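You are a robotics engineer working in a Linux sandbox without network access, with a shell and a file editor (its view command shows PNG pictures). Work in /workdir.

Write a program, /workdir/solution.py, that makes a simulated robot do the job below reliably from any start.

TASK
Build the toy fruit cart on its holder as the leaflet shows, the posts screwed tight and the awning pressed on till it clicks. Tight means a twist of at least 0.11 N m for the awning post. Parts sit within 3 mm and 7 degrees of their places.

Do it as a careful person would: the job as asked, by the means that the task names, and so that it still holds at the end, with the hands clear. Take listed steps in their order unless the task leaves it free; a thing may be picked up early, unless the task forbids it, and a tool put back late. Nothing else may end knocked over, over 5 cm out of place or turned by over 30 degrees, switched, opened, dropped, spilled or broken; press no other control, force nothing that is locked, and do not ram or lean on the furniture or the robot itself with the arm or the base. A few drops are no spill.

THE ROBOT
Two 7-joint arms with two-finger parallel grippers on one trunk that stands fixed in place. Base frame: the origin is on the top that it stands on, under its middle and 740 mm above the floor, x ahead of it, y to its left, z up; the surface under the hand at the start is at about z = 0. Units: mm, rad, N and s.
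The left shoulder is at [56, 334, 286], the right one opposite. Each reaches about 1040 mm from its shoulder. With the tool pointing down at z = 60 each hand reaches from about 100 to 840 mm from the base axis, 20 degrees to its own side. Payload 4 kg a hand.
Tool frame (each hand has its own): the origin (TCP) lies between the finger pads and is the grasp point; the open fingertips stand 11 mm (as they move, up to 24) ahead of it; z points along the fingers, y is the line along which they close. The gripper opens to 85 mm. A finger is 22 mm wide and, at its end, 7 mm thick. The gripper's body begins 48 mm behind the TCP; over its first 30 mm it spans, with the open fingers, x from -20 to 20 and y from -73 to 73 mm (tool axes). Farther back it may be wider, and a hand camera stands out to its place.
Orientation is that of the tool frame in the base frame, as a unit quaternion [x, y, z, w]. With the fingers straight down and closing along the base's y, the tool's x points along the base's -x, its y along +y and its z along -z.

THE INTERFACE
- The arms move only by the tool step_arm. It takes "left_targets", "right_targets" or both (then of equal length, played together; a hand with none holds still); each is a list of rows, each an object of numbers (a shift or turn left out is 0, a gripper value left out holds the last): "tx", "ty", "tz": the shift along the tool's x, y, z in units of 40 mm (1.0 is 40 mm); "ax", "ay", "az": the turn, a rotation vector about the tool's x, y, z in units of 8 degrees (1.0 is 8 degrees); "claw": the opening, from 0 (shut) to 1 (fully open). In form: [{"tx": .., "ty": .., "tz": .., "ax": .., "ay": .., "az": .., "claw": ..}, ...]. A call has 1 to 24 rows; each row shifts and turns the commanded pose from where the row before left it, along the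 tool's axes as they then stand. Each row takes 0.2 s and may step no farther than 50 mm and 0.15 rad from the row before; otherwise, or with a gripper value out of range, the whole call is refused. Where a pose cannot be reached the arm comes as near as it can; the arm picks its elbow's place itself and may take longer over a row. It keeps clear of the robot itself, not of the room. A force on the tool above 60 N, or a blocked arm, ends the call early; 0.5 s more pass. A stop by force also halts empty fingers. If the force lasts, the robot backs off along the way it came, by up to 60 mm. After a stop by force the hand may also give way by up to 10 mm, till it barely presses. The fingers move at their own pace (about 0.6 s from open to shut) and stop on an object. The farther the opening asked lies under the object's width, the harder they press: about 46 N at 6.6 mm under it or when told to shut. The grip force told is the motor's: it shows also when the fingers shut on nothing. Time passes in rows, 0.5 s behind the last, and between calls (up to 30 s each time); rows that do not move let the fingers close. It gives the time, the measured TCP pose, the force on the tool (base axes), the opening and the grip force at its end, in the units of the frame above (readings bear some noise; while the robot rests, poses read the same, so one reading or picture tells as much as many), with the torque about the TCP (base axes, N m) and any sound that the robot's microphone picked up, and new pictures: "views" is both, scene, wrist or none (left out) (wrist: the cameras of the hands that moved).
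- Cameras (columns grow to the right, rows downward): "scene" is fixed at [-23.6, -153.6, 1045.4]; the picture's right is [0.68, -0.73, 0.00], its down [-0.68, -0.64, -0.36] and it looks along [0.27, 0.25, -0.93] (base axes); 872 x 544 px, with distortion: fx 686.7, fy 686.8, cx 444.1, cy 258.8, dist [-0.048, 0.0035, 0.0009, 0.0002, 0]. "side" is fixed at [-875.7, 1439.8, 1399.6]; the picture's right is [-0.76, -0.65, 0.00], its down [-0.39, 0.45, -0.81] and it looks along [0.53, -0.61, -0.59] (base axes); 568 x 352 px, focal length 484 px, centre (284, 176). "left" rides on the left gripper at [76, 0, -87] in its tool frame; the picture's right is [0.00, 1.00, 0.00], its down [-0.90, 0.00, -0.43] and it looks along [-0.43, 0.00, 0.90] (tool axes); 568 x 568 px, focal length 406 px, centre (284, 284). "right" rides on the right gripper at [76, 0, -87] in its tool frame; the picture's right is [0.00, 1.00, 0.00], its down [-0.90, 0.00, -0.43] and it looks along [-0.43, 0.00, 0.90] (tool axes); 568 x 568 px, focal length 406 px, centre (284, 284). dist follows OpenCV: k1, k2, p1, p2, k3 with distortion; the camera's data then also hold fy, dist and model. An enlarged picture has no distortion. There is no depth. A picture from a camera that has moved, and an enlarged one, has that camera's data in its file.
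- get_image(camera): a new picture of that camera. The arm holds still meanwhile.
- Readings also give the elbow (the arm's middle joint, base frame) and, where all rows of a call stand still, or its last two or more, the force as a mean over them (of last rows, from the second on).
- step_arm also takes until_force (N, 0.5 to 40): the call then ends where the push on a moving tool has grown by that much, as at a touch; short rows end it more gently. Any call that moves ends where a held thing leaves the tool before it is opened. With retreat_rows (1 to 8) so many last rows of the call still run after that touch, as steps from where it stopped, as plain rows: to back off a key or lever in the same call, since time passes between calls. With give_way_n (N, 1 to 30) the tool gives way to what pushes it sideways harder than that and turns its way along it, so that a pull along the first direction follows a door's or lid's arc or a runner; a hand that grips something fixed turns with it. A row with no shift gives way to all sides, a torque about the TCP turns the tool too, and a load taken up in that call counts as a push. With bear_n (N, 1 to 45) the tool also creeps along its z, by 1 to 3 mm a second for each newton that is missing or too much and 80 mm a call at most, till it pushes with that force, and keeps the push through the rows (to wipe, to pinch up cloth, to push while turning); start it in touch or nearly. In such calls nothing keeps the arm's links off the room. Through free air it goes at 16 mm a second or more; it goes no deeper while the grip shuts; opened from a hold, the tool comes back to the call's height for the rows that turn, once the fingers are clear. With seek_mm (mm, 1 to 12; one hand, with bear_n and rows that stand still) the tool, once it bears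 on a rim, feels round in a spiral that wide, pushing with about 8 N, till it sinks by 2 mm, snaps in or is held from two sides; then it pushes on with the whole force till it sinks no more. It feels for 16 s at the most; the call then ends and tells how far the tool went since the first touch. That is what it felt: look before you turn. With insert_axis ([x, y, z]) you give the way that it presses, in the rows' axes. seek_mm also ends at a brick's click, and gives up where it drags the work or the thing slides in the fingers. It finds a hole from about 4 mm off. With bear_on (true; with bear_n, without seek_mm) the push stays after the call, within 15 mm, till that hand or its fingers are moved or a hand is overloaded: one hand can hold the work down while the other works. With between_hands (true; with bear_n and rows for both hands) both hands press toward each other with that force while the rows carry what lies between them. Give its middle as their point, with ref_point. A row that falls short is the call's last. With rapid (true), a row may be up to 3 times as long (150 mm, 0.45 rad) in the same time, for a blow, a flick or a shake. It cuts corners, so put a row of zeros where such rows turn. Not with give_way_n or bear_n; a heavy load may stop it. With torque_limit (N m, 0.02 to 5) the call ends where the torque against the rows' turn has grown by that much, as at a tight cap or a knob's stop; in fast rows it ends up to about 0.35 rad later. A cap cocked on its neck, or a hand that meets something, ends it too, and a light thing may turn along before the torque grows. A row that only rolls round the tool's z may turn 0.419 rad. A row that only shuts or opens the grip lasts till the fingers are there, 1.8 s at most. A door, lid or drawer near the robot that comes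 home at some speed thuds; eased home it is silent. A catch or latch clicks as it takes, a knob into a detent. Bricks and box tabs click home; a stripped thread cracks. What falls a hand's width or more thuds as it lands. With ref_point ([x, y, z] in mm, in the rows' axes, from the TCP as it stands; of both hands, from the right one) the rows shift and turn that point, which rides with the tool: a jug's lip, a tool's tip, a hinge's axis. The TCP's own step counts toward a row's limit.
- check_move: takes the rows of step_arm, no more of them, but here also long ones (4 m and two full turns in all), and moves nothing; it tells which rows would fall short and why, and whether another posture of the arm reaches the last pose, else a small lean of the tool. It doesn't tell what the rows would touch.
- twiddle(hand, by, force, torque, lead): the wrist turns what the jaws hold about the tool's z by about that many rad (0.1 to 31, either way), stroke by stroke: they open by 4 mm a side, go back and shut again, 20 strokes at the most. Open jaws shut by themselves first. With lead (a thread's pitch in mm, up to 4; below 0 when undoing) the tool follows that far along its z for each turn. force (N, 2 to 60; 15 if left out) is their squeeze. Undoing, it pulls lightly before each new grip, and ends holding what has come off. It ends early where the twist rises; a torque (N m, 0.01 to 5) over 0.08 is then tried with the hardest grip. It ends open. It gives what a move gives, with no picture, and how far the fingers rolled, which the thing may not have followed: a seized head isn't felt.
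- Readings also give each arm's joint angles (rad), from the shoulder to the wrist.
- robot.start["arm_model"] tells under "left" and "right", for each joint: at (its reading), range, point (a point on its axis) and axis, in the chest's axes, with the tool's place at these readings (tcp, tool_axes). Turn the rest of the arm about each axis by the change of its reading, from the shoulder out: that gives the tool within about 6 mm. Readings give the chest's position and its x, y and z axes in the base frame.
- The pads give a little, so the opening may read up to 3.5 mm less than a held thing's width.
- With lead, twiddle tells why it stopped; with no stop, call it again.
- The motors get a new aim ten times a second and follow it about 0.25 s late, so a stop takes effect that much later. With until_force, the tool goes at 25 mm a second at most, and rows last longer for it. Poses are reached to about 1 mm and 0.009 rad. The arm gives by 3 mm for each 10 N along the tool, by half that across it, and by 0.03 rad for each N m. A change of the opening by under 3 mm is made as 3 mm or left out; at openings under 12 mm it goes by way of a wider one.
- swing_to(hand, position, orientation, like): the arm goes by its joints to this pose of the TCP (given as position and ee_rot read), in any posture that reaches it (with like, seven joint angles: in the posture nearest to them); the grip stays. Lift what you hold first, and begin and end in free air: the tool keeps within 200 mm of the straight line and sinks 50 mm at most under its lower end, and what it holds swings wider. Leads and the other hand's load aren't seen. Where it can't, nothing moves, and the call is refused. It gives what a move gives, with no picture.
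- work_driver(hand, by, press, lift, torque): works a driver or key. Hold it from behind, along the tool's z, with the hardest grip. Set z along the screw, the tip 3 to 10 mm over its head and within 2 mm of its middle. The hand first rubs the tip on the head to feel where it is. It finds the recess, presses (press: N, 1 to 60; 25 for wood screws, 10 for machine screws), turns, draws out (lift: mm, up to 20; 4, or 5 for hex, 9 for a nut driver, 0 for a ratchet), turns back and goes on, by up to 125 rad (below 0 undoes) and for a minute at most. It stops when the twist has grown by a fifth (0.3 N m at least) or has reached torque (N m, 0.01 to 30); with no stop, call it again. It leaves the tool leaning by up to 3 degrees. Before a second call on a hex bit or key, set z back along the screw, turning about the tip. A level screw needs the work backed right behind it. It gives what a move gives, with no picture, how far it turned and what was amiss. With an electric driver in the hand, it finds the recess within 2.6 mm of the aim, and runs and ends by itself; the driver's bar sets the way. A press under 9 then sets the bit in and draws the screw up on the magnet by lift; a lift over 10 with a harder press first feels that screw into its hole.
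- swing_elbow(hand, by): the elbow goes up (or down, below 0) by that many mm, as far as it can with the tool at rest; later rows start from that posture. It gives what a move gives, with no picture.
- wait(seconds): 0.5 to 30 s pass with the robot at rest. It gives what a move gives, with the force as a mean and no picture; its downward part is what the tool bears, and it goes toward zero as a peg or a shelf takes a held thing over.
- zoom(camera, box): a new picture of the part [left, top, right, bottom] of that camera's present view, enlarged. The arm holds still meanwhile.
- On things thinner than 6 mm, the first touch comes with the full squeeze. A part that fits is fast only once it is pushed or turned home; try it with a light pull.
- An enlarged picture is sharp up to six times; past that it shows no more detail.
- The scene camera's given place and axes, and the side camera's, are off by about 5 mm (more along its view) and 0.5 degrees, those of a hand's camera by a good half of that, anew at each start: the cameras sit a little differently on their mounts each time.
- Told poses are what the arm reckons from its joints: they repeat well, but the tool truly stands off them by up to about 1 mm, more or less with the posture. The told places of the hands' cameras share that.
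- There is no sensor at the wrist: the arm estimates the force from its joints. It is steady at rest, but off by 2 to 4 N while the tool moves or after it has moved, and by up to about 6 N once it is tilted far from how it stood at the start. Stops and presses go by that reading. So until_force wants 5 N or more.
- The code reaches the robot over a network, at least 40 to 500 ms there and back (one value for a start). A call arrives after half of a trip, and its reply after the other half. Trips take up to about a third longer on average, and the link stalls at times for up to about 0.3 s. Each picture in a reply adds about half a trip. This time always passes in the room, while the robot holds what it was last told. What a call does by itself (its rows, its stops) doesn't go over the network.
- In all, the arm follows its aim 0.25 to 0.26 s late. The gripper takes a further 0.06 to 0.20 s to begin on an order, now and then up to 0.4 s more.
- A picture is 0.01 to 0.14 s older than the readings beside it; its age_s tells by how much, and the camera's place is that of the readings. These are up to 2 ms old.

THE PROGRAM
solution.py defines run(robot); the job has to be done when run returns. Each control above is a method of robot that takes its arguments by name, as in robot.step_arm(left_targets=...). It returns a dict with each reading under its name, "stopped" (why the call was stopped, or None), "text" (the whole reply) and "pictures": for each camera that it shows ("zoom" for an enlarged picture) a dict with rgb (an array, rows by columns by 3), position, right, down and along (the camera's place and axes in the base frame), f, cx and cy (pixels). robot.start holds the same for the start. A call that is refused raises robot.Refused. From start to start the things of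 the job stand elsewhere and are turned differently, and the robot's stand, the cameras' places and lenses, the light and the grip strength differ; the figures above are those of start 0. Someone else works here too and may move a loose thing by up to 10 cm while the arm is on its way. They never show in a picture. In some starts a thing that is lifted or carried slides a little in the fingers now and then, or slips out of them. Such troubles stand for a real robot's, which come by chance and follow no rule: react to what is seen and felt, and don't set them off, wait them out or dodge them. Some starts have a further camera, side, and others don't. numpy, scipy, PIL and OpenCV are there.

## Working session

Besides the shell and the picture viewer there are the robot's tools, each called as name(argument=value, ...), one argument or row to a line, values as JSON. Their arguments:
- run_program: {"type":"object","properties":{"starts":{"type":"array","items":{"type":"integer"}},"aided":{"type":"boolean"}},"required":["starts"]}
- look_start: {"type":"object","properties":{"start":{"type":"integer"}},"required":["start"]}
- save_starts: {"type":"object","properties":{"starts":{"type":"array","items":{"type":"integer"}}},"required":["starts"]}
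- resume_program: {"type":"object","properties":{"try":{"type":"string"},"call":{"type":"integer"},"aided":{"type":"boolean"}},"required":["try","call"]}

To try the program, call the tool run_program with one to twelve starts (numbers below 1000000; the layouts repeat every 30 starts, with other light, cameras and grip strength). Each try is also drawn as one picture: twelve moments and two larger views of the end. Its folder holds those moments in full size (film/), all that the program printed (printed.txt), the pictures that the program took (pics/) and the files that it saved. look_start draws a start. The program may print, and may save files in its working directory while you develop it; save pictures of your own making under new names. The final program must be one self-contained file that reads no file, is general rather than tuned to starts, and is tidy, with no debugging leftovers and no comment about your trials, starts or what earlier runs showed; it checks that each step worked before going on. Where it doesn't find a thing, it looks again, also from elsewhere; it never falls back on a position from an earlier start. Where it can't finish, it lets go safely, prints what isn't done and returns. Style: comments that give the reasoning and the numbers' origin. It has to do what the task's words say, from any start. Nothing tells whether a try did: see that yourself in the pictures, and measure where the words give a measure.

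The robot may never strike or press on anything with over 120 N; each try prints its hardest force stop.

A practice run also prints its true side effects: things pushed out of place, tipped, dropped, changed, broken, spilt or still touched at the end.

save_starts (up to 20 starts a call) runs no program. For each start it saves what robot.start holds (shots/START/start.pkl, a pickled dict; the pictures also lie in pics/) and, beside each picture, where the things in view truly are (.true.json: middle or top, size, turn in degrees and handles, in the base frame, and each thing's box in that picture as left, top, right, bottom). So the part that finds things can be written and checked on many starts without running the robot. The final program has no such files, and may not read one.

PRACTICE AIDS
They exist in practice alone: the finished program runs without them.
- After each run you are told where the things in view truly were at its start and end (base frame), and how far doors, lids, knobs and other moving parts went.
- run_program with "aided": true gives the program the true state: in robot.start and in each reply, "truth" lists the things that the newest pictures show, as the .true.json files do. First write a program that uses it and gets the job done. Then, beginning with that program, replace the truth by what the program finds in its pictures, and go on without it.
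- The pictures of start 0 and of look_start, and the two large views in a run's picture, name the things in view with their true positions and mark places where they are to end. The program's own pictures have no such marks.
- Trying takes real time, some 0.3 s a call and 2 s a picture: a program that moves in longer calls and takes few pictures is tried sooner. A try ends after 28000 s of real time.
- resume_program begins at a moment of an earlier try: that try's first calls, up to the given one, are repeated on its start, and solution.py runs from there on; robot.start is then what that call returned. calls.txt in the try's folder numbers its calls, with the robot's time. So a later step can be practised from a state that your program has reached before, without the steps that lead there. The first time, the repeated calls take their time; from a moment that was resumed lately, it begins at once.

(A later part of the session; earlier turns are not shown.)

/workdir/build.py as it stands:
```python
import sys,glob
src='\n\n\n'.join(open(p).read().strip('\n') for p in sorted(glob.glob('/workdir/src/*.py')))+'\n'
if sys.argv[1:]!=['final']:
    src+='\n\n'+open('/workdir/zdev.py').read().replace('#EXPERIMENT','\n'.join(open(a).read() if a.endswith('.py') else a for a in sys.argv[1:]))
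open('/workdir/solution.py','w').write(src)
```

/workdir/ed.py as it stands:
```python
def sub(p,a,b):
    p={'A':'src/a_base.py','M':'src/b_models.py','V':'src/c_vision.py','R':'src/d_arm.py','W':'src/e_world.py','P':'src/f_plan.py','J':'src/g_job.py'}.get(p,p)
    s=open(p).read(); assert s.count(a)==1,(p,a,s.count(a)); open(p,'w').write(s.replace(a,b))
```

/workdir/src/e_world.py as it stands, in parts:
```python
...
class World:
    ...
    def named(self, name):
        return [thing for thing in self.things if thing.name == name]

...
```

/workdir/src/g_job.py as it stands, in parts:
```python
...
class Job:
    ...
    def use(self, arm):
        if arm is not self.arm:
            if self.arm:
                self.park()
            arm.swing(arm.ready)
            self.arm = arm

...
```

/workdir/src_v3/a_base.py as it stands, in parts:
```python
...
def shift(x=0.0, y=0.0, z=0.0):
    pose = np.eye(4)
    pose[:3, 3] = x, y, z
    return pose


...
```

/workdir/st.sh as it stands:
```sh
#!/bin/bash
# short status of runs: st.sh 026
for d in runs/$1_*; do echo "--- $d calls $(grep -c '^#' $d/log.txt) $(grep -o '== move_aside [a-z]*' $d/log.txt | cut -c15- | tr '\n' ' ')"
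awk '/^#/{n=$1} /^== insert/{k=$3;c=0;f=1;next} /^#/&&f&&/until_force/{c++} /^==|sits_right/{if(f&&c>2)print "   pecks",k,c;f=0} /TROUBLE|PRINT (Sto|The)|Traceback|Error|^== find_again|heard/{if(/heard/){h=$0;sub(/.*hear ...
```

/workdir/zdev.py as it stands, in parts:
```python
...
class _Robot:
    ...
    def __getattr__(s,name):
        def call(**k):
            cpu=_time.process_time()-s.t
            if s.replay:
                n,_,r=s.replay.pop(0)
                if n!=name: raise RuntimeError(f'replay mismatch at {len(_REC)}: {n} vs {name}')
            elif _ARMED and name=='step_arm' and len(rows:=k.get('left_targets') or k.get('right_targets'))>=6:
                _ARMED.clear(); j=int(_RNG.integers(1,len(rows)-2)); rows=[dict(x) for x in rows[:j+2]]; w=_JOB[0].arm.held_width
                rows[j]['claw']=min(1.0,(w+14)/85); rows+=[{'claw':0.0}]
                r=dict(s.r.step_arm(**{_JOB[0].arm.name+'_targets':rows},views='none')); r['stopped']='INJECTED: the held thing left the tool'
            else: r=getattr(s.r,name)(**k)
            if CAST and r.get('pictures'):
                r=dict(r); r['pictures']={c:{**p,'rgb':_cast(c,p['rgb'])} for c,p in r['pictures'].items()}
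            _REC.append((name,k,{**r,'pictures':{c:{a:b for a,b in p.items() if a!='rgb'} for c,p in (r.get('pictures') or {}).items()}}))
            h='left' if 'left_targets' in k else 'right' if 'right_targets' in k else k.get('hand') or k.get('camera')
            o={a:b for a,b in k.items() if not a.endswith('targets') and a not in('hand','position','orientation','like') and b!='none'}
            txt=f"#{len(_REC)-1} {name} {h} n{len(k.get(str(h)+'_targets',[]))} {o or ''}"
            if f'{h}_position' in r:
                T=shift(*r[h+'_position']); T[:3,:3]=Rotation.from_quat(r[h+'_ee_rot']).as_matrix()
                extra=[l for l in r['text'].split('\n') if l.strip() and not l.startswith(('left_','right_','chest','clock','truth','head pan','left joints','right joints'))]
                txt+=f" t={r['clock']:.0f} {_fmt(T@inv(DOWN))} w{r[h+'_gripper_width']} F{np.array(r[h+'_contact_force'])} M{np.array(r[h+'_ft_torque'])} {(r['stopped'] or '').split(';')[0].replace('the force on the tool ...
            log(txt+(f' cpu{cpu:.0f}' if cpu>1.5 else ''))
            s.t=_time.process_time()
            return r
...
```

run_program(
  starts=[367,368,1002,1038,1000,1048,1028,1034,1021,145,132,1017],
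)

```text
start 367: the program ran to its end; ended at 1198 s after 330 calls; force stops 0; side effects: none; picture: runs/067_start367/film.png
truly, at the start (base frame, mm): cart chassis middle [292.0, 271.0, 21.0], turned -88.0 degrees; wheel set middle [422.0, 505.0, 25.0], turned 4.0 degrees; wheel set middle [412.0, 282.0, 26.0], turned -81.0 degrees; pull handle middle [167.0, 255.0, 8.0], turned 109.0 degrees; cart deck middle [430.0, -15.0, 5.0], turned -95.0 degrees; purple fruit punnet middle [215.0, -308.0, 15.0], turned 56.0 degrees; orange fruit punnet middle [203.0, 22.0, 15.0], turned -158.0 degrees; green fruit punnet middle [171.0, -146.0, 15.0], turned 8.0 degrees; fruit sign middle [444.0, 172.0, 25.0], turned -77.0 degrees; awning post middle [361.0, -169.0, 55.0], turned -110.0 degrees; awning post middle [295.0, -330.0, 55.0], turned -56.0 degrees; striped awning middle [586.0, -271.0, 18.0], turned 47.0 degrees; leaflet middle [614.0, 155.0, 133.0], turned -89.0 degrees; sign rest middle [444.0, 172.0, 7.0], turned -77.0 degrees; wheel rest middle [407.0, 318.0, 15.0], turned -81.0 degrees; taped carton middle [650.0, 520.0, 55.0], turned -88.0 degrees
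truly, at the end (base frame, mm): cart chassis middle [345.0, 30.0, 37.0], turned -90.0 degrees; wheel set middle [345.0, -20.0, 30.0], turned 90.0 degrees; wheel set middle [346.0, 80.0, 30.0], turned 90.0 degrees; pull handle middle [346.0, 143.0, 28.0], turned -91.0 degrees; cart deck middle [345.0, 31.0, 42.0], turned 90.0 degrees; purple fruit punnet middle [346.0, 75.0, 57.0], turned 90.0 degrees; orange fruit punnet middle [346.0, 31.0, 57.0], turned -90.0 degrees; green fruit punnet middle [345.0, -14.0, 57.0], turned 89.0 degrees; fruit sign middle [344.0, 30.0, 170.0], turned -90.0 degrees; awning post middle [344.0, -50.0, 97.0], turned -44.0 degrees; awning post middle [345.0, 110.0, 97.0], turned -176.0 degrees; striped awning middle [345.0, 30.0, 145.0], turned -90.0 degrees

start 368: the program ran to its end; ended at 1007 s after 300 calls; force stops 0; side effects: none; picture: runs/067_start368/film.png
truly, at the start (base frame, mm): cart chassis middle [264.0, 219.0, 21.0], turned 89.0 degrees; wheel set middle [243.0, 468.0, 25.0], turned -9.0 degrees; wheel set middle [74.0, 185.0, 25.0], turned 2.0 degrees; pull handle middle [123.0, -57.0, 8.0], turned 52.0 degrees; cart deck middle [404.0, -2.0, 5.0], turned -95.0 degrees; purple fruit punnet middle [363.0, -197.0, 15.0], turned 69.0 degrees; orange fruit punnet middle [114.0, 39.0, 15.0], turned 74.0 degrees; green fruit punnet middle [72.0, -153.0, 15.0], turned -68.0 degrees; fruit sign middle [368.0, 159.0, 25.0], turned -67.0 degrees; awning post middle [432.0, -248.0, 55.0], turned -106.0 degrees; awning post middle [309.0, -431.0, 55.0], turned -93.0 degrees; striped awning middle [532.0, -271.0, 18.0], turned -103.0 degrees; leaflet middle [566.0, 113.0, 133.0], turned -88.0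 degrees; sign rest middle [368.0, 159.0, 7.0], turned -67.0 degrees; wheel rest middle [375.0, 280.0, 15.0], turned -90.0 degrees; taped carton middle [600.0, 470.0, 55.0], turned -88.0 degrees
truly, at the end (base frame, mm): cart chassis middle [295.0, -20.0, 37.0], turned -90.0 degrees; wheel set middle [294.0, -70.0, 30.0], turned 90.0 degrees; wheel set middle [295.0, 30.0, 30.0], turned 91.0 degrees; pull handle middle [296.0, 93.0, 28.0], turned -93.0 degrees; cart deck middle [294.0, -19.0, 42.0], turned 90.0 degrees; purple fruit punnet middle [295.0, 25.0, 57.0], turned -90.0 degrees; orange fruit punnet middle [295.0, -19.0, 57.0], turned 90.0 degrees; green fruit punnet middle [294.0, -64.0, 57.0], turned 90.0 degrees; fruit sign middle [295.0, -19.0, 170.0], turned -91.0 degrees; awning post middle [294.0, -100.0, 97.0], turned -27.0 degrees; awning post middle [295.0, 60.0, 97.0], turned 150.0 degrees; striped awning middle [295.0, -20.0, 145.0], turned 90.0 degrees

start 1002: the program ran to its end; ended at 1124 s after 336 calls; force stops 0; side effects: none; picture: runs/067_start1002/film.png
truly, at the start (base frame, mm): cart chassis middle [210.0, 18.0, 21.0], turned -83.0 degrees; wheel set middle [499.0, 487.0, 25.0], turned 87.0 degrees; wheel set middle [277.0, 362.0, 25.0], turned -136.0 degrees; pull handle middle [239.0, 211.0, 8.0], turned 83.0 degrees; cart deck middle [423.0, 3.0, 5.0], turned -87.0 degrees; purple fruit punnet middle [170.0, -134.0, 15.0], turned -40.0 degrees; orange fruit punnet middle [319.0, -231.0, 15.0], turned 58.0 degrees; green fruit punnet middle [407.0, -235.0, 15.0], turned 176.0 degrees; fruit sign middle [375.0, 215.0, 25.0], turned -100.0 degrees; awning post middle [449.0, -296.0, 55.0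], turned -120.0 degrees; awning post middle [456.0, -237.0, 55.0], turned -86.0 degrees; striped awning middle [609.0, -260.0, 18.0], turned 112.0 degrees; leaflet middle [619.0, 170.0, 133.0], turned -90.0 degrees; sign rest middle [375.0, 215.0, 7.0], turned -100.0 degrees; wheel rest middle [425.0, 330.0, 15.0], turned -90.0 degrees
truly, at the end (base frame, mm): cart chassis middle [345.0, 31.0, 37.0], turned -90.0 degrees; wheel set middle [345.0, 81.0, 30.0], turned -90.0 degrees; wheel set middle [345.0, -19.0, 30.0], turned -90.0 degrees; pull handle middle [345.0, 144.0, 28.0], turned -90.0 degrees; cart deck middle [345.0, 30.0, 42.0], turned 90.0 degrees; purple fruit punnet middle [346.0, 74.0, 57.0], turned 90.0 degrees; orange fruit punnet middle [346.0, 30.0, 57.0], turned -90.0 degrees; green fruit punnet middle [346.0, -14.0, 57.0], turned -90.0 degrees; fruit sign middle [345.0, 31.0, 170.0], turned -90.0 degrees; awning post middle [345.0, -49.0, 97.0], turned -26.0 degrees; awning post middle [345.0, 111.0, 97.0], turned -171.0 degrees; striped awning middle [345.0, 31.0, 145.0], turned -90.0 degrees

start 1038: the program ran to its end; ended at 1100 s after 331 calls; force stops 0; side effects: none; picture: runs/067_start1038/film.png
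truly, at the start (base frame, mm): cart chassis middle [230.0, 288.0, 21.0], turned -21.0 degrees; wheel set middle [425.0, 393.0, 25.0], turned -77.0 degrees; wheel set middle [319.0, 77.0, 25.0], turned 20.0 degrees; pull handle middle [308.0, -195.0, 8.0], turned 1.0 degrees; cart deck middle [422.0, -51.0, 5.0], turned -93.0 degrees; purple fruit punnet middle [68.0, -173.0, 15.0], turned -157.0 degrees; orange fruit punnet middle [178.0, -29.0, 15.0], turned 122.0 degrees; green fruit punnet middle [214.0, -377.0, 15.0], turned -50.0 degrees; fruit sign middle [416.0, 90.0, 25.0], turned -87.0 degrees; awning post middle [294.0, -402.0, 55.0], turned -75.0 degrees; awning post middle [359.0, -327.0, 55.0], turned -117.0 degrees; striped awning middle [507.0, -311.0, 18.0], turned 13.0 degrees; leaflet middle [569.0, 120.0, 133.0], turned -90.0 degrees; sign rest middle [416.0, 90.0, 7.0], turned -87.0 degrees; wheel rest middle [375.0, 280.0, 15.0], turned -90.0 degrees
truly, at the end (base frame, mm): cart chassis middle [295.0, -20.0, 37.0], turned -89.0 degrees; wheel set middle [296.0, -70.0, 30.0], turned -89.0 degrees; wheel set middle [295.0, 30.0, 30.0], turned 67.0 degrees; pull handle middle [294.0, 93.0, 28.0], turned -90.0 degrees; cart deck middle [296.0, -20.0, 42.0], turned -89.0 degrees; purple fruit punnet middle [296.0, 24.0, 57.0], turned 91.0 degrees; orange fruit punnet middle [296.0, -20.0, 57.0], turned 91.0 degrees; green fruit punnet middle [297.0, -64.0, 57.0], turned -89.0 degrees; fruit sign middle [295.0, -20.0, 170.0], turned -89.0 degrees; awning post middle [294.0, 60.0, 97.0], turned 174.0 degrees; awning post middle [296.0, -100.0, 97.0], turned 151.0 degrees; striped awning middle [295.0, -20.0, 145.0], turned 91.0 degrees

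start 1000: the program ran to its end; ended at 1091 s after 328 calls; force stops 0; side effects: none; picture: runs/067_start1000/film.png
truly, at the start (base frame, mm): cart chassis middle [243.0, 457.0, 21.0], turned 138.0 degrees; wheel set middle [398.0, 560.0, 25.0], turned 51.0 degrees; wheel set middle [262.0, 242.0, 25.0], turned 134.0 degrees; pull handle middle [208.0, -30.0, 8.0], turned 77.0 degrees; cart deck middle [396.0, 43.0, 5.0], turned -79.0 degrees; purple fruit punnet middle [174.0, 107.0, 15.0], turned -22.0 degrees; orange fruit punnet middle [201.0, -245.0, 15.0], turned -81.0 degrees; green fruit punnet middle [495.0, -84.0, 15.0], turned 17.0 degrees; fruit sign middle [406.0, 247.0, 25.0], turned -57.0 degrees; awning post middle [284.0, -193.0, 55.0], turned -76.0 degrees; awning post middle [469.0, -217.0, 55.0], turned -120.0 degrees; striped awning middle [518.0, -355.0, 18.0], turned -122.0 degrees; leaflet middle [565.0, 208.0, 133.0], turned -91.0 degrees; sign rest middle [406.0, 247.0, 7.0], turned -57.0 degrees; wheel rest middle [375.0, 380.0, 15.0], turned -90.0 degrees; taped carton middle [600.0, 570.0, 55.0], turned -88.0 degrees
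truly, at the end (base frame, mm): cart chassis middle [295.0, 80.0, 37.0], turned -90.0 degrees; wheel set middle [295.0, 130.0, 30.0], turned -90.0 degrees; wheel set middle [295.0, 30.0, 30.0], turned 90.0 degrees; pull handle middle [294.0, 193.0, 28.0], turned -91.0 degrees; cart deck middle [295.0, 81.0, 42.0], turned 90.0 degrees; purple fruit punnet middle [295.0, 126.0, 57.0], turned 90.0 degrees; orange fruit punnet middle [295.0, 80.0, 57.0], turned -89.0 degrees; green fruit punnet middle [296.0, 36.0, 57.0], turned 91.0 degrees; fruit sign middle [295.0, 81.0, 170.0], turned -89.0 degrees; awning post middle [295.0, 0.0, 97.0], turned 10.0 degrees; awning post middle [294.0, 160.0, 97.0], turned -54.0 degrees; striped awning middle [295.0, 80.0, 145.0], turned 90.0 degrees

start 1048: the program ran to its end; ended at 1110 s after 339 calls; force stops 0; side effects: none; picture: runs/067_start1048/film.png
truly, at the start (base frame, mm): cart chassis middle [315.0, 220.0, 21.0], turned -86.0 degrees; wheel set middle [414.0, 328.0, 25.0], turned 39.0 degrees; wheel set middle [371.0, 44.0, 27.0], turned -75.0 degrees; pull handle middle [191.0, 159.0, 8.0], turned -145.0 degrees; cart deck middle [439.0, -135.0, 5.0], turned -99.0 degrees; purple fruit punnet middle [645.0, -207.0, 15.0], turned 14.0 degrees; orange fruit punnet middle [263.0, -10.0, 15.0], turned 90.0 degrees; green fruit punnet middle [299.0, -359.0, 15.0], turned 79.0 degrees; fruit sign middle [462.0, 51.0, 25.0], turned -105.0 degrees; awning post middle [331.0, -267.0, 55.0], turned -68.0 degrees; awning post middle [481.0, -473.0, 55.0], turned -86.0 degrees; striped awning middle [500.0, -340.0, 18.0], turned -90.0 degrees; wheel rest middle [428.0, 219.0, 15.0], turned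 -73.0 degrees; leaflet middle [619.0, 70.0, 133.0], turned -90.0 degrees; sign rest middle [462.0, 51.0, 7.0], turned -105.0 degrees; taped carton middle [650.0, 420.0, 55.0], turned -88.0 degrees
truly, at the end (base frame, mm): cart chassis middle [345.0, -70.0, 37.0], turned -90.0 degrees; wheel set middle [345.0, -120.0, 30.0], turned 90.0 degrees; wheel set middle [345.0, -20.0, 30.0], turned 90.0 degrees; pull handle middle [345.0, 43.0, 28.0], turned -91.0 degrees; cart deck middle [345.0, -70.0, 42.0], turned 90.0 degrees; purple fruit punnet middle [346.0, -26.0, 57.0], turned 90.0 degrees; orange fruit punnet middle [345.0, -70.0, 57.0], turned -90.0 degrees; green fruit punnet middle [345.0, -114.0, 57.0], turned 90.0 degrees; fruit sign middle [345.0, -70.0, 170.0], turned -90.0 degrees; awning post middle [346.0, -150.0, 97.0], turned 178.0 degrees; awning post middle [345.0, 10.0, 97.0], turned 13.0 degrees; striped awning middle [345.0, -70.0, 145.0], turned 90.0 degrees

start 1028: the program ran to its end; ended at 1393 s after 431 calls; force stops 0; side effects: none; picture: runs/067_start1028/film.png
truly, at the start (base frame, mm): cart chassis middle [264.0, 219.0, 21.0], turned 89.0 degrees; wheel set middle [243.0, 468.0, 25.0], turned -9.0 degrees; wheel set middle [74.0, 185.0, 25.0], turned 2.0 degrees; pull handle middle [123.0, -57.0, 8.0], turned 52.0 degrees; cart deck middle [404.0, -1.0, 5.0], turned -95.0 degrees; purple fruit punnet middle [363.0, -197.0, 15.0], turned 69.0 degrees; orange fruit punnet middle [114.0, 40.0, 15.0], turned 74.0 degrees; green fruit punnet middle [72.0, -153.0, 15.0], turned -68.0 degrees; fruit sign middle [368.0, 159.0, 25.0], turned -67.0 degrees; awning post middle [433.0, -248.0, 55.0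], turned -106.0 degrees; awning post middle [309.0, -431.0, 55.0], turned -93.0 degrees; striped awning middle [532.0, -271.0, 18.0], turned -103.0 degrees; leaflet middle [566.0, 114.0, 133.0], turned -88.0 degrees; sign rest middle [368.0, 159.0, 7.0], turned -67.0 degrees; wheel rest middle [375.0, 280.0, 15.0], turned -90.0 degrees
truly, at the end (base frame, mm): cart chassis middle [295.0, -20.0, 37.0], turned -89.0 degrees; wheel set middle [297.0, -70.0, 30.0], turned -89.0 degrees; wheel set middle [295.0, 30.0, 30.0], turned -89.0 degrees; pull handle middle [295.0, 93.0, 28.0], turned -92.0 degrees; cart deck middle [296.0, -20.0, 42.0], turned -89.0 degrees; purple fruit punnet middle [295.0, 24.0, 57.0], turned 90.0 degrees; orange fruit punnet middle [296.0, -20.0, 57.0], turned 91.0 degrees; green fruit punnet middle [297.0, -64.0, 57.0], turned 91.0 degrees; fruit sign middle [295.0, -19.0, 170.0], turned -89.0 degrees; awning post middle [294.0, 60.0, 97.0], turned 178.0 degrees; awning post middle [296.0, -100.0, 97.0], turned -54.0 degrees; striped awning middle [295.0, -20.0, 145.0], turned 91.0 degrees

start 1034: the program ran to its end; ended at 1124 s after 354 calls; force stops 0; side effects: none; picture: runs/067_start1034/film.png
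truly, at the start (base frame, mm): cart chassis middle [311.0, 297.0, 21.0], turned -95.0 degrees; wheel set middle [332.0, 98.0, 27.0], turned -91.0 degrees; wheel set middle [426.0, 334.0, 26.0], turned -95.0 degrees; pull handle middle [184.0, 278.0, 8.0], turned -15.0 degrees; cart deck middle [445.0, 12.0, 5.0], turned -98.0 degrees; purple fruit punnet middle [282.0, -26.0, 15.0], turned -139.0 degrees; orange fruit punnet middle [524.0, -302.0, 15.0], turned -112.0 degrees; green fruit punnet middle [244.0, -266.0, 15.0], turned 180.0 degrees; fruit sign middle [424.0, 205.0, 25.0], turned -69.0 degrees; awning post middle [414.0, -299.0, 55.0], turned -100.0 degrees; awning post middle [339.0, -211.0, 55.0], turned -108.0 degrees; striped awning middle [537.0, -198.0, 18.0], turned 174.0 degrees; leaflet middle [619.0, 170.0, 133.0], turned -90.0 degrees; sign rest middle [424.0, 205.0, 7.0], turned -69.0 degrees; wheel rest middle [429.0, 370.0, 15.0], turned -95.0 degrees
truly, at the end (base frame, mm): cart chassis middle [345.0, 30.0, 37.0], turned -90.0 degrees; wheel set middle [346.0, 80.0, 30.0], turned 90.0 degrees; wheel set middle [346.0, -20.0, 30.0], turned -89.0 degrees; pull handle middle [345.0, 144.0, 28.0], turned -90.0 degrees; cart deck middle [345.0, 31.0, 42.0], turned -90.0 degrees; purple fruit punnet middle [345.0, 74.0, 57.0], turned -90.0 degrees; orange fruit punnet middle [345.0, 31.0, 57.0], turned 90.0 degrees; green fruit punnet middle [345.0, -13.0, 57.0], turned -89.0 degrees; fruit sign middle [345.0, 30.0, 170.0], turned 91.0 degrees; awning post middle [345.0, -50.0, 97.0], turned -2.0 degrees; awning post middle [345.0, 110.0, 97.0], turned 154.0 degrees; striped awning middle [345.0, 30.0, 145.0], turned 90.0 degrees

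start 1021: the program ran to its end; ended at 1131 s after 334 calls; force stops 0; side effects: none; picture: runs/067_start1021/film.png
truly, at the start (base frame, mm): cart chassis middle [265.0, 375.0, 21.0], turned 103.0 degrees; wheel set middle [441.0, 437.0, 25.0], turned -47.0 degrees; wheel set middle [266.0, 188.0, 25.0], turned -133.0 degrees; pull handle middle [128.0, 39.0, 8.0], turned 121.0 degrees; cart deck middle [393.0, -38.0, 5.0], turned -93.0 degrees; purple fruit punnet middle [375.0, -198.0, 15.0], turned -16.0 degrees; orange fruit punnet middle [96.0, -175.0, 15.0], turned 95.0 degrees; green fruit punnet middle [216.0, -250.0, 15.0], turned -158.0 degrees; fruit sign middle [408.0, 110.0, 25.0], turned -107.0 degrees; awning post middle [281.0, -389.0, 55.0], turned -97.0 degrees; awning post middle [241.0, -338.0, 55.0], turned -95.0 degrees; striped awning middle [507.0, -316.0, 18.0], turned -14.0 degrees; leaflet middle [569.0, 120.0, 133.0], turned -90.0 degrees; sign rest middle [408.0, 110.0, 7.0], turned -107.0 degrees; wheel rest middle [375.0, 280.0, 15.0], turned -90.0 degrees
truly, at the end (base frame, mm): cart chassis middle [295.0, -19.0, 37.0], turned -90.0 degrees; wheel set middle [295.0, -70.0, 30.0], turned -90.0 degrees; wheel set middle [294.0, 30.0, 30.0], turned 90.0 degrees; pull handle middle [293.0, 94.0, 28.0], turned -88.0 degrees; cart deck middle [295.0, -20.0, 42.0], turned -90.0 degrees; purple fruit punnet middle [294.0, 24.0, 57.0], turned 90.0 degrees; orange fruit punnet middle [295.0, -21.0, 57.0], turned -90.0 degrees; green fruit punnet middle [295.0, -64.0, 57.0], turned 90.0 degrees; fruit sign middle [295.0, -19.0, 170.0], turned -90.0 degrees; awning post middle [295.0, -99.0, 97.0],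 turned -118.0 degrees; awning post middle [295.0, 61.0, 97.0], turned 55.0 degrees; striped awning middle [295.0, -19.0, 145.0], turned 90.0 degrees

start 145: the program ran to its end; ended at 1051 s after 324 calls; force stops 0; side effects: none; picture: runs/067_start145/film.png
truly, at the start (base frame, mm): cart chassis middle [205.0, 377.0, 21.0], turned -83.0 degrees; wheel set middle [392.0, 374.0, 25.0], turned 95.0 degrees; wheel set middle [176.0, 18.0, 25.0], turned -101.0 degrees; pull handle middle [20.0, 135.0, 8.0], turned 108.0 degrees; cart deck middle [390.0, -2.0, 5.0], turned -100.0 degrees; purple fruit punnet middle [281.0, -194.0, 15.0], turned 145.0 degrees; orange fruit punnet middle [207.0, -136.0, 15.0], turned -131.0 degrees; green fruit punnet middle [280.0, -275.0, 15.0], turned 10.0 degrees; fruit sign middle [347.0, 153.0, 25.0], turned -109.0 degrees; awning post middle [356.0, -247.0, 55.0], turned -70.0 degrees; awning post middle [361.0, -369.0, 55.0], turned -90.0 degrees; striped awning middle [474.0, -287.0, 18.0], turned -100.0 degrees; leaflet middle [562.0, 119.0, 133.0], turned -91.0 degrees; sign rest middle [347.0, 153.0, 7.0], turned -109.0 degrees; wheel rest middle [401.0, 311.0, 15.0], turned -79.0 degrees; taped carton middle [600.0, 470.0, 55.0], turned -88.0 degrees
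truly, at the end (base frame, mm): cart chassis middle [295.0, -20.0, 37.0], turned -90.0 degrees; wheel set middle [294.0, -70.0, 30.0], turned 90.0 degrees; wheel set middle [294.0, 30.0, 30.0], turned -90.0 degrees; pull handle middle [295.0, 93.0, 28.0], turned -92.0 degrees; cart deck middle [294.0, -20.0, 42.0], turned 90.0 degrees; purple fruit punnet middle [294.0, 24.0, 57.0], turned -89.0 degrees; orange fruit punnet middle [294.0, -20.0, 57.0], turned 90.0 degrees; green fruit punnet middle [295.0, -64.0, 57.0], turned 91.0 degrees; fruit sign middle [295.0, -19.0, 170.0], turned 90.0 degrees; awning post middle [295.0, 60.0, 97.0], turned -165.0 degrees; awning post middle [295.0, -100.0, 97.0], turned 143.0 degrees; striped awning middle [295.0, -20.0, 145.0], turned 90.0 degrees

start 132: the program ran to its end; ended at 1090 s after 343 calls; force stops 0; side effects: none; picture: runs/067_start132/film.png
truly, at the start (base frame, mm): cart chassis middle [210.0, 18.0, 21.0], turned -83.0 degrees; wheel set middle [499.0, 487.0, 25.0], turned 87.0 degrees; wheel set middle [277.0, 362.0, 25.0], turned -136.0 degrees; pull handle middle [239.0, 211.0, 8.0], turned 83.0 degrees; cart deck middle [423.0, 3.0, 5.0], turned -87.0 degrees; purple fruit punnet middle [170.0, -134.0, 15.0], turned -40.0 degrees; orange fruit punnet middle [319.0, -231.0, 15.0], turned 58.0 degrees; green fruit punnet middle [407.0, -235.0, 15.0], turned 176.0 degrees; fruit sign middle [375.0, 215.0, 25.0], turned -100.0 degrees; awning post middle [449.0, -296.0, 55.0], turned -120.0 degrees; awning post middle [456.0, -237.0, 55.0], turned -86.0 degrees; striped awning middle [609.0, -260.0, 18.0], turned 112.0 degrees; leaflet middle [619.0, 170.0, 133.0],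 turned -90.0 degrees; sign rest middle [375.0, 215.0, 7.0], turned -100.0 degrees; wheel rest middle [425.0, 330.0, 15.0], turned -90.0 degrees
truly, at the end (base frame, mm): cart chassis middle [345.0, 31.0, 37.0], turned -90.0 degrees; wheel set middle [344.0, 80.0, 30.0], turned -90.0 degrees; wheel set middle [345.0, -19.0, 30.0], turned -90.0 degrees; pull handle middle [344.0, 144.0, 28.0], turned -90.0 degrees; cart deck middle [345.0, 30.0, 42.0], turned 90.0 degrees; purple fruit punnet middle [344.0, 75.0, 57.0], turned 90.0 degrees; orange fruit punnet middle [345.0, 30.0, 57.0], turned 91.0 degrees; green fruit punnet middle [345.0, -14.0, 57.0], turned -90.0 degrees; fruit sign middle [345.0, 30.0, 170.0], turned -90.0 degrees; awning post middle [345.0, -49.0, 97.0], turned -26.0 degrees; awning post middle [345.0, 111.0, 97.0], turned 130.0 degrees; striped awning middle [345.0, 31.0, 145.0], turned -90.0 degrees

start 1017: the program ran to its end; ended at 1174 s after 385 calls; force stops 0; side effects: none; picture: runs/067_start1017/film.png
truly, at the start (base frame, mm): cart chassis middle [172.0, 404.0, 21.0], turned 104.0 degrees; wheel set middle [159.0, 210.0, 25.0], turned 29.0 degrees; wheel set middle [305.0, 410.0, 26.0], turned -96.0 degrees; pull handle middle [116.0, 28.0, 8.0], turned 113.0 degrees; cart deck middle [374.0, 89.0, 5.0], turned -90.0 degrees; purple fruit punnet middle [178.0, -314.0, 15.0], turned 91.0 degrees; orange fruit punnet middle [356.0, -304.0, 15.0], turned 12.0 degrees; green fruit punnet middle [54.0, -203.0, 15.0], turned -13.0 degrees; fruit sign middle [317.0, 302.0, 25.0], turned -74.0 degrees; awning post middle [229.0, -197.0, 55.0], turned -100.0 degrees; awning post middle [324.0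, -150.0, 55.0], turned -101.0 degrees; striped awning middle [498.0, -163.0, 18.0], turned 39.0 degrees; leaflet middle [519.0, 270.0, 133.0], turned -90.0 degrees; sign rest middle [317.0, 302.0, 7.0], turned -74.0 degrees; wheel rest middle [308.0, 446.0, 15.0], turned -96.0 degrees
truly, at the end (base frame, mm): cart chassis middle [245.0, 129.0, 37.0], turned -90.0 degrees; wheel set middle [245.0, 179.0, 30.0], turned -90.0 degrees; wheel set middle [246.0, 79.0, 30.0], turned -90.0 degrees; pull handle middle [244.0, 243.0, 28.0], turned -89.0 degrees; cart deck middle [244.0, 129.0, 42.0], turned 90.0 degrees; purple fruit punnet middle [244.0, 174.0, 57.0], turned 90.0 degrees; orange fruit punnet middle [244.0, 129.0, 57.0], turned 90.0 degrees; green fruit punnet middle [245.0, 86.0, 57.0], turned 90.0 degrees; fruit sign middle [245.0, 130.0, 170.0], turned -90.0 degrees; awning post middle [245.0, 49.0, 97.0], turned -41.0 degrees; awning post middle [245.0, 210.0, 97.0], turned 163.0 degrees; striped awning middle [245.0, 129.0, 145.0], turned -90.0 degrees
```

```bash
cd /workdir && ./st.sh 067 9 | grep -v 'heard.*snap\|heard.*click' | cut -c1-120; grep 'sits_right wheels' runs/067_start1038/log.txt | tail -2 | cut -c1-140; ls runs/067_start1038/film | tail -4
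```

```text
--- runs/067_start1000 calls 328 deck 
   #129 !! TROUBLE the deck slipped out of the fingers
   #129 == find_again deck[376.6 43.0 70.6 y-89.6 t0.3]
   #328 PRINT The cart is built.
--- runs/067_start1002 calls 336 deck sign 
   #80 !! TROUBLE the wheels slipped out of the fingers
   #80 == find_again wheels[504.6 473.5 94.8 y94.1 t0.6]
   #285 !! TROUBLE the awning slipped out of the fingers
   #285 == find_again awning[344.9 32.8 130.6 y-90.2 t0.6]
   #336 PRINT The cart is built.
--- runs/067_start1017 calls 385 chassis handle deck purple green 
   pecks purple 9
   pecks green 5
   #385 PRINT The cart is built.
--- runs/067_start1021 calls 334 
   #121 !! TROUBLE the fingers slid to a narrower part of the deck
   #219 == find_again orange[99.4 -175.3 -0.0 y95.3 t0.0]
   #247 !! TROUBLE the fingers slid to a narrower part of the green
   #248 heard: thud 
   #248 !! TROUBLE the green slipped out of the fingers
   #248 == find_again green[195.3 -62.5 108.0 y-135.2 t0.3]
   #334 PRINT The cart is built.
--- runs/067_start1028 calls 431 chassis post post post post 
   #71 !! TROUBLE the wheels slipped out of the fingers
   #71 == find_again wheels[216.8 116.6 94.7 y-49.2 t0.4]
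   #99 == find_again wheels[244.3 467.9 24.9 y-8.2 t0.0]
   #172 heard: thud 
   #172 !! TROUBLE the post slipped out of the fingers
   #172 == find_again post[366.8 -369.6 129.9 y64.0 t0.3]
   #185 heard: thud 
   #185 !! TROUBLE the post slipped out of the fingers
   #185 == find_again post[383.2 -13.9 84.0 y-71.6 t0.3]
--- runs/067_start1034 calls 354 wheels purple purple 
   #114 == find_again handle[212.7 274.6 0.0 y-14.6 t0.0]
   #126 !! TROUBLE the handle slipped out of the fingers
   #126 == find_again handle[272.7 136.2 69.8 y-65.8 t0.1]
   pecks orange 3
   #354 PRINT The cart is built.
--- runs/067_start1038 calls 331 wheels deck 
   #67 == find_again wheels[179.8 60.6 24.9 y-90.3 t0.2]
   pecks orange 3
   pecks sign 3
   #331 PRINT The cart is built.
--- runs/067_start1048 calls 339 wheels purple orange 
   pecks orange 3
   #339 PRINT The cart is built.
--- runs/067_start132 calls 343 deck sign deck 
   #39 !! TROUBLE the deck slipped out of the fingers
   #39 == find_again deck[424.6 3.5 64.6 y85.4 t0.2]
   pecks purple 9
   pecks awning 10
   #343 PRINT The cart is built.
--- runs/067_start145 calls 324 post 
   #98 heard: thud 
   #98 !! TROUBLE the handle slipped out of the fingers
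   #98 == find_again handle[240.1 83.1 279.3 y-55.4 t0.6]
   #174 !! TROUBLE the post slipped out of the fingers
   #174 == find_again post[372.6 -222.7 70.6 y-56.4 t0.3]
   #324 PRINT The cart is built.
--- runs/067_start367 calls 330 chassis chassis deck 
   #330 PRINT The cart is built.
--- runs/067_start368 calls 300 chassis 
   #65 == find_again wheels[66.6 184.5 24.9 y2.2 t0.0]
   pecks orange 3
   #300 PRINT The cart is built.
   sits_right wheels [297.6 -69.6 29.8 y90.8 t0.4] d[-0.39 -0.08 -0.51 -0.14 -0.5  -0.31] share 0.56 score 198.45 fit208
   sits_right wheels [296.1 30.5 30.1 y-88.9 t0.2] d[ 0.09  0.04 -0.27  0.02 -0.34 -0.02] share 0.60 score 198.52 fit209
08_612s.png
09_795s.png
10_1032s.png
11_1100s.png
```

```bash
cd /workdir && python3 - <<'E'
import cv2,numpy as np,glob
a=sorted(glob.glob('runs/067_start1038/pics/*.png'))[-2:]
cv2.imwrite('v/end.png',np.hstack([cv2.imread(f) for f in a]))
E
```

```text
(no output)
```

View /workdir/v/end.png

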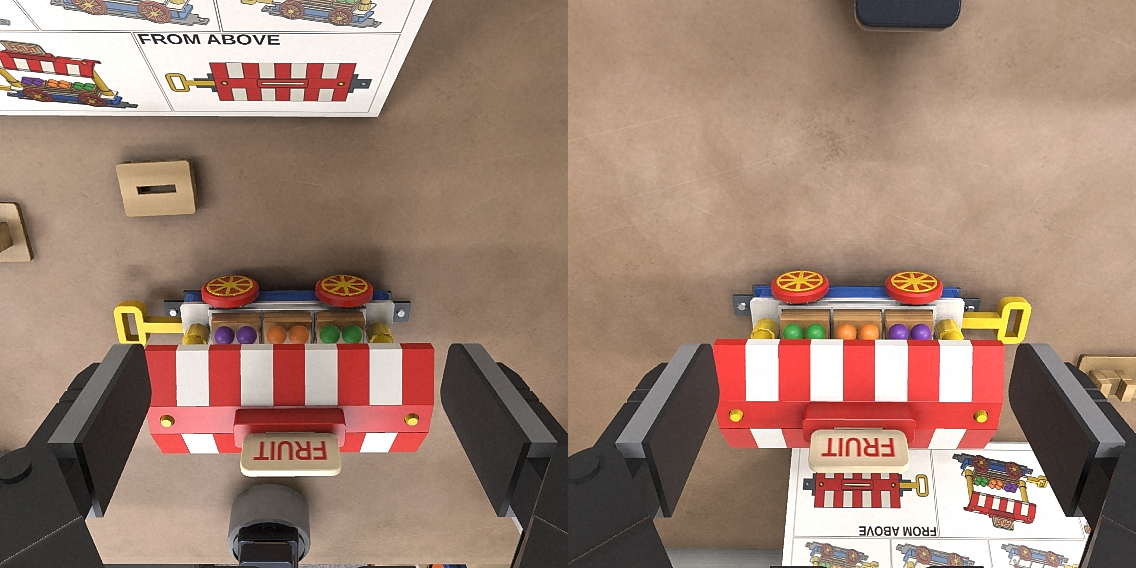

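```bash
cd /workdir && grep -h 'PRINT \(The\|Not\|Sto\)' runs/067_start1028/log.txt; awk '/== fit 10/{p=1} /== fit 11/{p=0} p' runs/067_start132/log.txt | grep -v '^stock' | cut -c1-150 | sed -n '1,62p' | sed 's/step_arm //; s/ M\[[^]]*\]//; s/{.until_force.: \([0-9]*\)}/UF\1/'
```

```text
PRINT The cart is built.
== fit 10
== take awning[607.8 -259.6 0.0 y112.5 t0.0] right lean0 pitch0 flip0 ((0, 0, 27.6), 4.6, 0, 19.8) o33.8
#276 left n24  t=946 [320.3 189.8 380.4 y135.4 t0.3] w85.2 F[ 0.3 -0.3 -2.3]  
#277 left n1  t=946 [320.4 189.5 380.5 y135.2 t0.4] w85.2 F[ 0.2 -0.2 -2.3]  
#278 swing_to left n0  t=950 [488.9 238.6 791.4 y167.9 t59.6] w85.2 F[-2.  -0.9 -2.1]  
#279 swing_to right n0  t=954 [319.4 -190.2 380.1 y-89.8 t0.3] w20.4 F[1.4 0.9 0.5]  
#280 right n24  t=959 [608.3 -259.9 348.5 y112.7 t0.0] w33.6 F[0.3 0.7 1.4]  
#281 right n10 {'views': 'wrist'} t=962 [609.6 -260.3 83.6 y112.6 t0.3] w33.6 F[ 0.4  0.3 -0.9]  
   sight awning [607.6 -260.5 0.2 y112.6 t0.0] d[-0.24 -0.88  0.24 -0.02 -0.04  0.03] share 1.00 score 556.61 fit174
#282 right n1  t=963 [608.5 -260.5 70.8 y112.6 t0.3] w33.6 F[ 1.  -0.4 -0.7]  
#283 right n6 UF10 t=965 [607.3 -261.5 47.6 y112.6 t0.2] w33.6 F[ 0.3  0.7 -0.6]  
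#284 right n1  t=966 [607.2 -261.1 47.4 y112.6 t0.2] w19.6 F[ 0.   0.7 -0.2]  
#285 right n5  t=968 [607.6 -260.8 65.4 y112.6 t0.2] w19.6 F[ 1.   0.  -1.4]  
== aim awning right lean0 pitch0 flip0 ((0, 0, 27.6), 4.6, 0, 19.8) o33.8
#286 right n24  t=975 [490.5 -25.7 311.9 y-127.7 t0.4] w19.6 F[ 1.1 -0.4 -1.5]  
#287 right n11 {'views': 'wrist'} t=978 [433.7 30.8 217.8 y-90.3 t0.2] w19.6 F[-0.8 -0.1 -0.5]  
   see_load awning [433.0 31.5 170.7 y-90.0 t0.2] d[ 1.06 -0.8  -0.02  0.15 -0.08 -0.33] share 0.96 score 406.86 fit175
   swung awning [433.0 31.5 170.7 y-90.0 t0.2] d[ 1.16 -0.72 -0.08  0.2  -0.14 -0.33] share 0.96 score 406.73 fit176
   see_cart guide [343.6 29.9 16.3 y-90.1 t0.2] d[-1.01 -0.11  0.3  -0.15 -0.16 -0.02] share 0.59 score 56.83 fit177
#288 right n8  t=981 [344.4 29.5 219.0 y-90.3 t0.3] w19.6 F[ 1.  -0.3 -0.9]  
#289 right n7 {'until_force': 12, 'views': 'wrist'} t=983 [344.0 30.0 191.0 y-90.4 t0.6] w19.6 F[ 0.7  0.1 -0.2]  
   see_load awning [343.3 30.6 143.8 y-90.1 t0.4] d[ 0.16 -0.29  0.03 -0.03 -0.02 -0.04] share 0.98 score 420.62 fit178
   swung awning [343.3 30.6 143.8 y-90.1 t0.4] d[ 0.17 -0.29  0.05 -0.01 -0.04 -0.04] share 0.98 score 420.25 fit179
#290 right n2  t=985 [344.2 29.1 187.2 y-90.4 t0.6] w19.6 F[ 0.5 -0.7  0.2]  
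== insert awning  
#291 right n8 UF6 t=987 [344.2 29.2 183.0 y-90.3 t0.6] w19.6 F[ 0.9  1.  -0.3] stopped in row 5 (right ha
#292 right n6 UF6 t=988 [344.4 29.3 182.9 y-90.4 t0.7] w19.6 F[0.3 0.5 0.4] stopped in row 3 (right hand)
#293 right n3  t=989 [344.4 29.4 187.4 y-90.3 t0.6] w19.6 F[ 1.4  0.6 -1.5]  
#294 right n1  t=990 [344.2 29.0 186.7 y-90.4 t0.4] w19.6 F[-0.1 -1.  -1.2]  
#295 right n8 UF6 t=992 [344.7 29.4 182.8 y-90.4 t0.7] w19.6 F[-0.1 -0.1  0.2] stopped in row 5 (right hand): TOUC
#296 right n6 UF6 t=993 [344.8 29.4 183.1 y-90.3 t0.5] w19.6 F[0.1 0.  2.2] stopped in row 3 (right hand)
#297 right n3  t=995 [344.4 29.4 187.8 y-90.3 t0.5] w19.6 F[ 1.5 -2.   0.5]  
#298 right n1  t=996 [343.6 29.1 186.7 y-90.4 t0.6] w19.6 F[ 0.8  0.6 -0.2]  
#299 right n8 UF6 t=997 [343.7 29.6 183.0 y-90.4 t0.7] w19.6 F[ 1.5  0.1 -0.4] stopped in row 6 (right hand)
#300 right n6 UF6 t=999 [343.9 29.5 182.9 y-90.4 t0.6] w19.6 F[ 0.8 -0.3  1.7] stopped in row 4 (right hand)
#301 right n3  t=1000 [343.3 29.3 187.0 y-90.3 t0.6] w19.6 F[ 0.  -0.3 -2.4]  
#302 right n1  t=1001 [343.6 28.7 187.2 y-90.8 t0.3] w19.6 F[ 1.7  0.3 -0.8]  
#303 right n8 UF6 t=1003 [344.0 29.2 182.6 y-90.6 t0.7] w19.6 F[1.3 0.7 1. ] stopped in row 6 (right hand
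#304 right n6 UF6 t=1004 [344.0 29.1 182.6 y-90.6 t0.7] w19.6 F[ 1.   0.3 -0.5] stopped in row 4 (right hand
#305 right n3  t=1006 [343.6 29.4 187.8 y-90.6 t0.6] w19.6 F[ 1.5 -0.5 -2.5]  
#306 right n1  t=1006 [344.0 29.7 187.8 y-90.2 t0.3] w19.6 F[ 1.  -0.1 -0.7]  
#307 right n8 UF6 t=1008 [344.2 29.4 183.0 y-90.2 t0.4] w19.6 F[ 1.  -0.8  0.2] stopped in row 6 (right h
#308 right n6 UF6 t=1010 [344.2 30.0 182.9 y-90.2 t0.5] w19.6 F[ 0.9 -0.9 -0.3] stopped in row 3 (right h
#309 right n4  t=1011 [344.0 30.0 192.5 y-90.2 t0.3] w19.6 F[ 0.5  0.2 -2.1]  
== aim awning right lean0 pitch0 flip0 ((0, 0, 27.6), 4.6, 0, 19.8) o33.8
#310 right n7 {'views': 'wrist'} t=1014 [253.8 29.0 218.7 y-90.8 t0.6] w19.6 F[ 1.4 -0.8 -0.4]  
   see_load awning [254.1 30.7 171.1 y-90.5 t2.4] d[ 1.02 -0.06  0.41 -2.19 -0.72 -0.  ] share 0.35 score 115.45 fit180
   swung awning [253.0 30.9 165.1 y-90.4 t0.6] d[ 0.51  0.14  6.44  0.3   0.27 -0.02] share 0.98 score 441.92 fit181
   see_cart guide [343.0 30.6 16.1 y-89.9 t0.3] d[-1.05  0.69  0.1  -0.19  0.21  0.19] share 0.76 score 89.05 fit182
#311 right n8  t=1016 [344.6 29.7 224.7 y-90.3 t0.8] w19.6 F[ 0.5 -0.3 -1. ]  
#312 right n7 {'until_force': 12, 'views': 'wrist'} t=1018 [343.8 30.8 197.6 y-90.3 t0.5] w19.6 F[ 0.6 -0.6 -0.3]  
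   see_load awning [342.8 31.6 144.2 y-89.9 t0.5] d[-0.47  0.03 -0.17  0.16 -0.03 -0.05] share 0.97 score 434.88 fit183
   swung awning [342.8 31.6 144.2 y-89.9 t0.4] d[-0.48  0.05 -0.25  0.13 -0.01 -0.05] share 0.98 score 437.98 fit184
#313 right n2  t=1020 [344.1 30.7 193.1 y-90.3 t0.5] w19.6 F[ 0.9 -0.1 -0.5]  
== insert awning  
#314 right n1  t=1021 [345.1 29.8 193.2 y-90.3 t0.5] w19.6 F[1.  0.2 0.1]  
#315 right n8 UF6 t=1023 [344.6 30.1 182.8 y-90.3 t0.7] w19.6 F[0.7 0.2 0.8] stopped in row 8 (right hand
#316 get_image right n0 {'camera': 'right'}
   see_load awning [343.8 30.8 129.4 y-89.9 t0.1] d[-0.09 -0.12 -0.06 -0.02  0.07  0.01] share 1.00 score 433.94 fit185
   swung awning [343.8 30.8 129.5 y-89.9 t0.1] d[-0.12 -0.12 -0.1  -0.01  0.08  0.01] share 1.00 score 433.81 fit186
== press 
#317 right n6 {'bear_n': 15} t=1026 [344.7 30.2 182.6 y-90.3 t0.6] w19.6 F[-1.1 -1.7 14. ]  
```

```bash
cd /workdir && sed -n 80p src/e_world.py; python3 - <<'E'
from ed import sub
sub('W','''            brown |= cv2.morphologyEx(wood, cv2.MORPH_OPEN, np.ones((3, 3)))    # wipes out specks, as in the leaflet's print
''','''            brown |= cv2.morphologyEx(wood, cv2.MORPH_OPEN, np.ones((3, 3)))    # drops specks of the leaflet's print
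''')
E
cat > x_sign.py <<'E'
SNAP=('064_start357',340)
_r0=_restore
def _restore(job,d):
    _r0(job,dict(d,arm=None)); job.use(job.arms[0]); s=job.world.named('sign')[0]; s.pose=shift(350,80,0); s.lost=True
E
python3 build.py x_sign.py; awk 'length>120{print FILENAME": "FNR}' src/*.py
```

```text
            brown |= cv2.morphologyEx(wood, cv2.MORPH_OPEN, np.ones((3, 3)))    # wipes out specks, as in the leaflet's print
```

resume_program(
  try="061_start357",
  call=380,
)

```text
start 357: the program ran to its end; ended at 1514 s after 49 calls; force stops 0; side effects: none; picture: runs/068_start357/film.png
truly, at the start (base frame, mm): cart chassis middle [172.0, 404.0, 21.0], turned 104.0 degrees; wheel set middle [159.0, 210.0, 25.0], turned 29.0 degrees; wheel set middle [305.0, 410.0, 26.0], turned -96.0 degrees; pull handle middle [116.0, 28.0, 8.0], turned 113.0 degrees; cart deck middle [374.0, 89.0, 5.0], turned -90.0 degrees; purple fruit punnet middle [178.0, -314.0, 15.0], turned 91.0 degrees; orange fruit punnet middle [356.0, -304.0, 15.0], turned 12.0 degrees; green fruit punnet middle [54.0, -203.0, 15.0], turned -13.0 degrees; fruit sign middle [317.0, 302.0, 25.0], turned -74.0 degrees; awning post middle [229.0, -198.0, 55.0], turned -100.0 degrees; awning post middle [323.0, -150.0, 55.0], turned -101.0 degrees; striped awning middle [498.0, -163.0, 18.0], turned 39.0 degrees; leaflet middle [519.0, 270.0, 133.0], turned -90.0 degrees; sign rest middle [317.0, 302.0, 7.0], turned -74.0 degrees; wheel rest middle [309.0, 446.0, 15.0], turned -96.0 degrees
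truly, at the end (base frame, mm): cart chassis middle [245.0, 130.0, 37.0], turned -91.0 degrees; wheel set middle [245.0, 80.0, 30.0], turned 89.0 degrees; wheel set middle [245.0, 180.0, 31.0], turned -91.0 degrees; pull handle middle [247.0, 243.0, 28.0], turned -91.0 degrees; cart deck middle [245.0, 129.0, 42.0], turned 89.0 degrees; purple fruit punnet middle [245.0, 174.0, 57.0], turned -91.0 degrees; orange fruit punnet middle [245.0, 130.0, 57.0], turned 89.0 degrees; green fruit punnet middle [245.0, 85.0, 57.0], turned 89.0 degrees; fruit sign middle [245.0, 130.0, 170.0], turned 89.0 degrees; awning post middle [244.0, 50.0, 97.0], turned -38.0 degrees; awning post middle [246.0, 210.0, 97.0], turned 174.0 degrees; striped awning middle [245.0, 130.0, 145.0], turned 89.0 degrees
```

```bash
cd /workdir; awk '/^#/{n=$1} /^(==|!!|PRINT)/{print n,$0}' runs/068_start357/log.txt | cut -c1-130 | head -30
```

```text
#1 == find_again sign[350.0 80.0 0.0 y0.0 t0.0]
#1 == find_near sign[350.0 80.0 0.0 y0.0 t0.0] 
#4 == fit 11
#4 == move_aside sign[380.1 -46.4 41.3 y-78.2 t1.3] sign
#4 == tip_over sign[380.1 -46.4 41.3 y-78.2 t1.3]
#4 == push sign[380.1 -46.4 41.3 y-78.2 t1.3]  
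#10 !! TROUBLE the sign could not be taken as it lay
#10 PRINT Trouble: the sign could not be taken as it lay
#10 == find_again sign[380.1 -46.4 41.3 y-78.2 t1.3]
#10 == find_near sign[380.1 -46.4 41.3 y-78.2 t1.3] 
#13 == inspect
#13 == fit 11
#13 == move_aside sign[422.9 -38.4 2.2 y101.2 t85.1] sign
#13 == take sign[422.9 -38.4 2.2 y101.2 t85.1] left lean40 pitch-85 flip0 ((0, 0, 25), 7, 90, 57.6) o71.6
#21 == set_down 
#28 == fit 11
#28 == take sign[359.7 -0.0 0.9 y0.5 t0.7] left lean0 pitch0 flip0 ((0, 0, 25), 7, 90, 57.6) o71.6
#34 == aim sign left lean0 pitch0 flip0 ((0, 0, 25), 7, 90, 57.6) o71.6
#38 == insert sign  
#43 == inspect
#46 == stand_back
```

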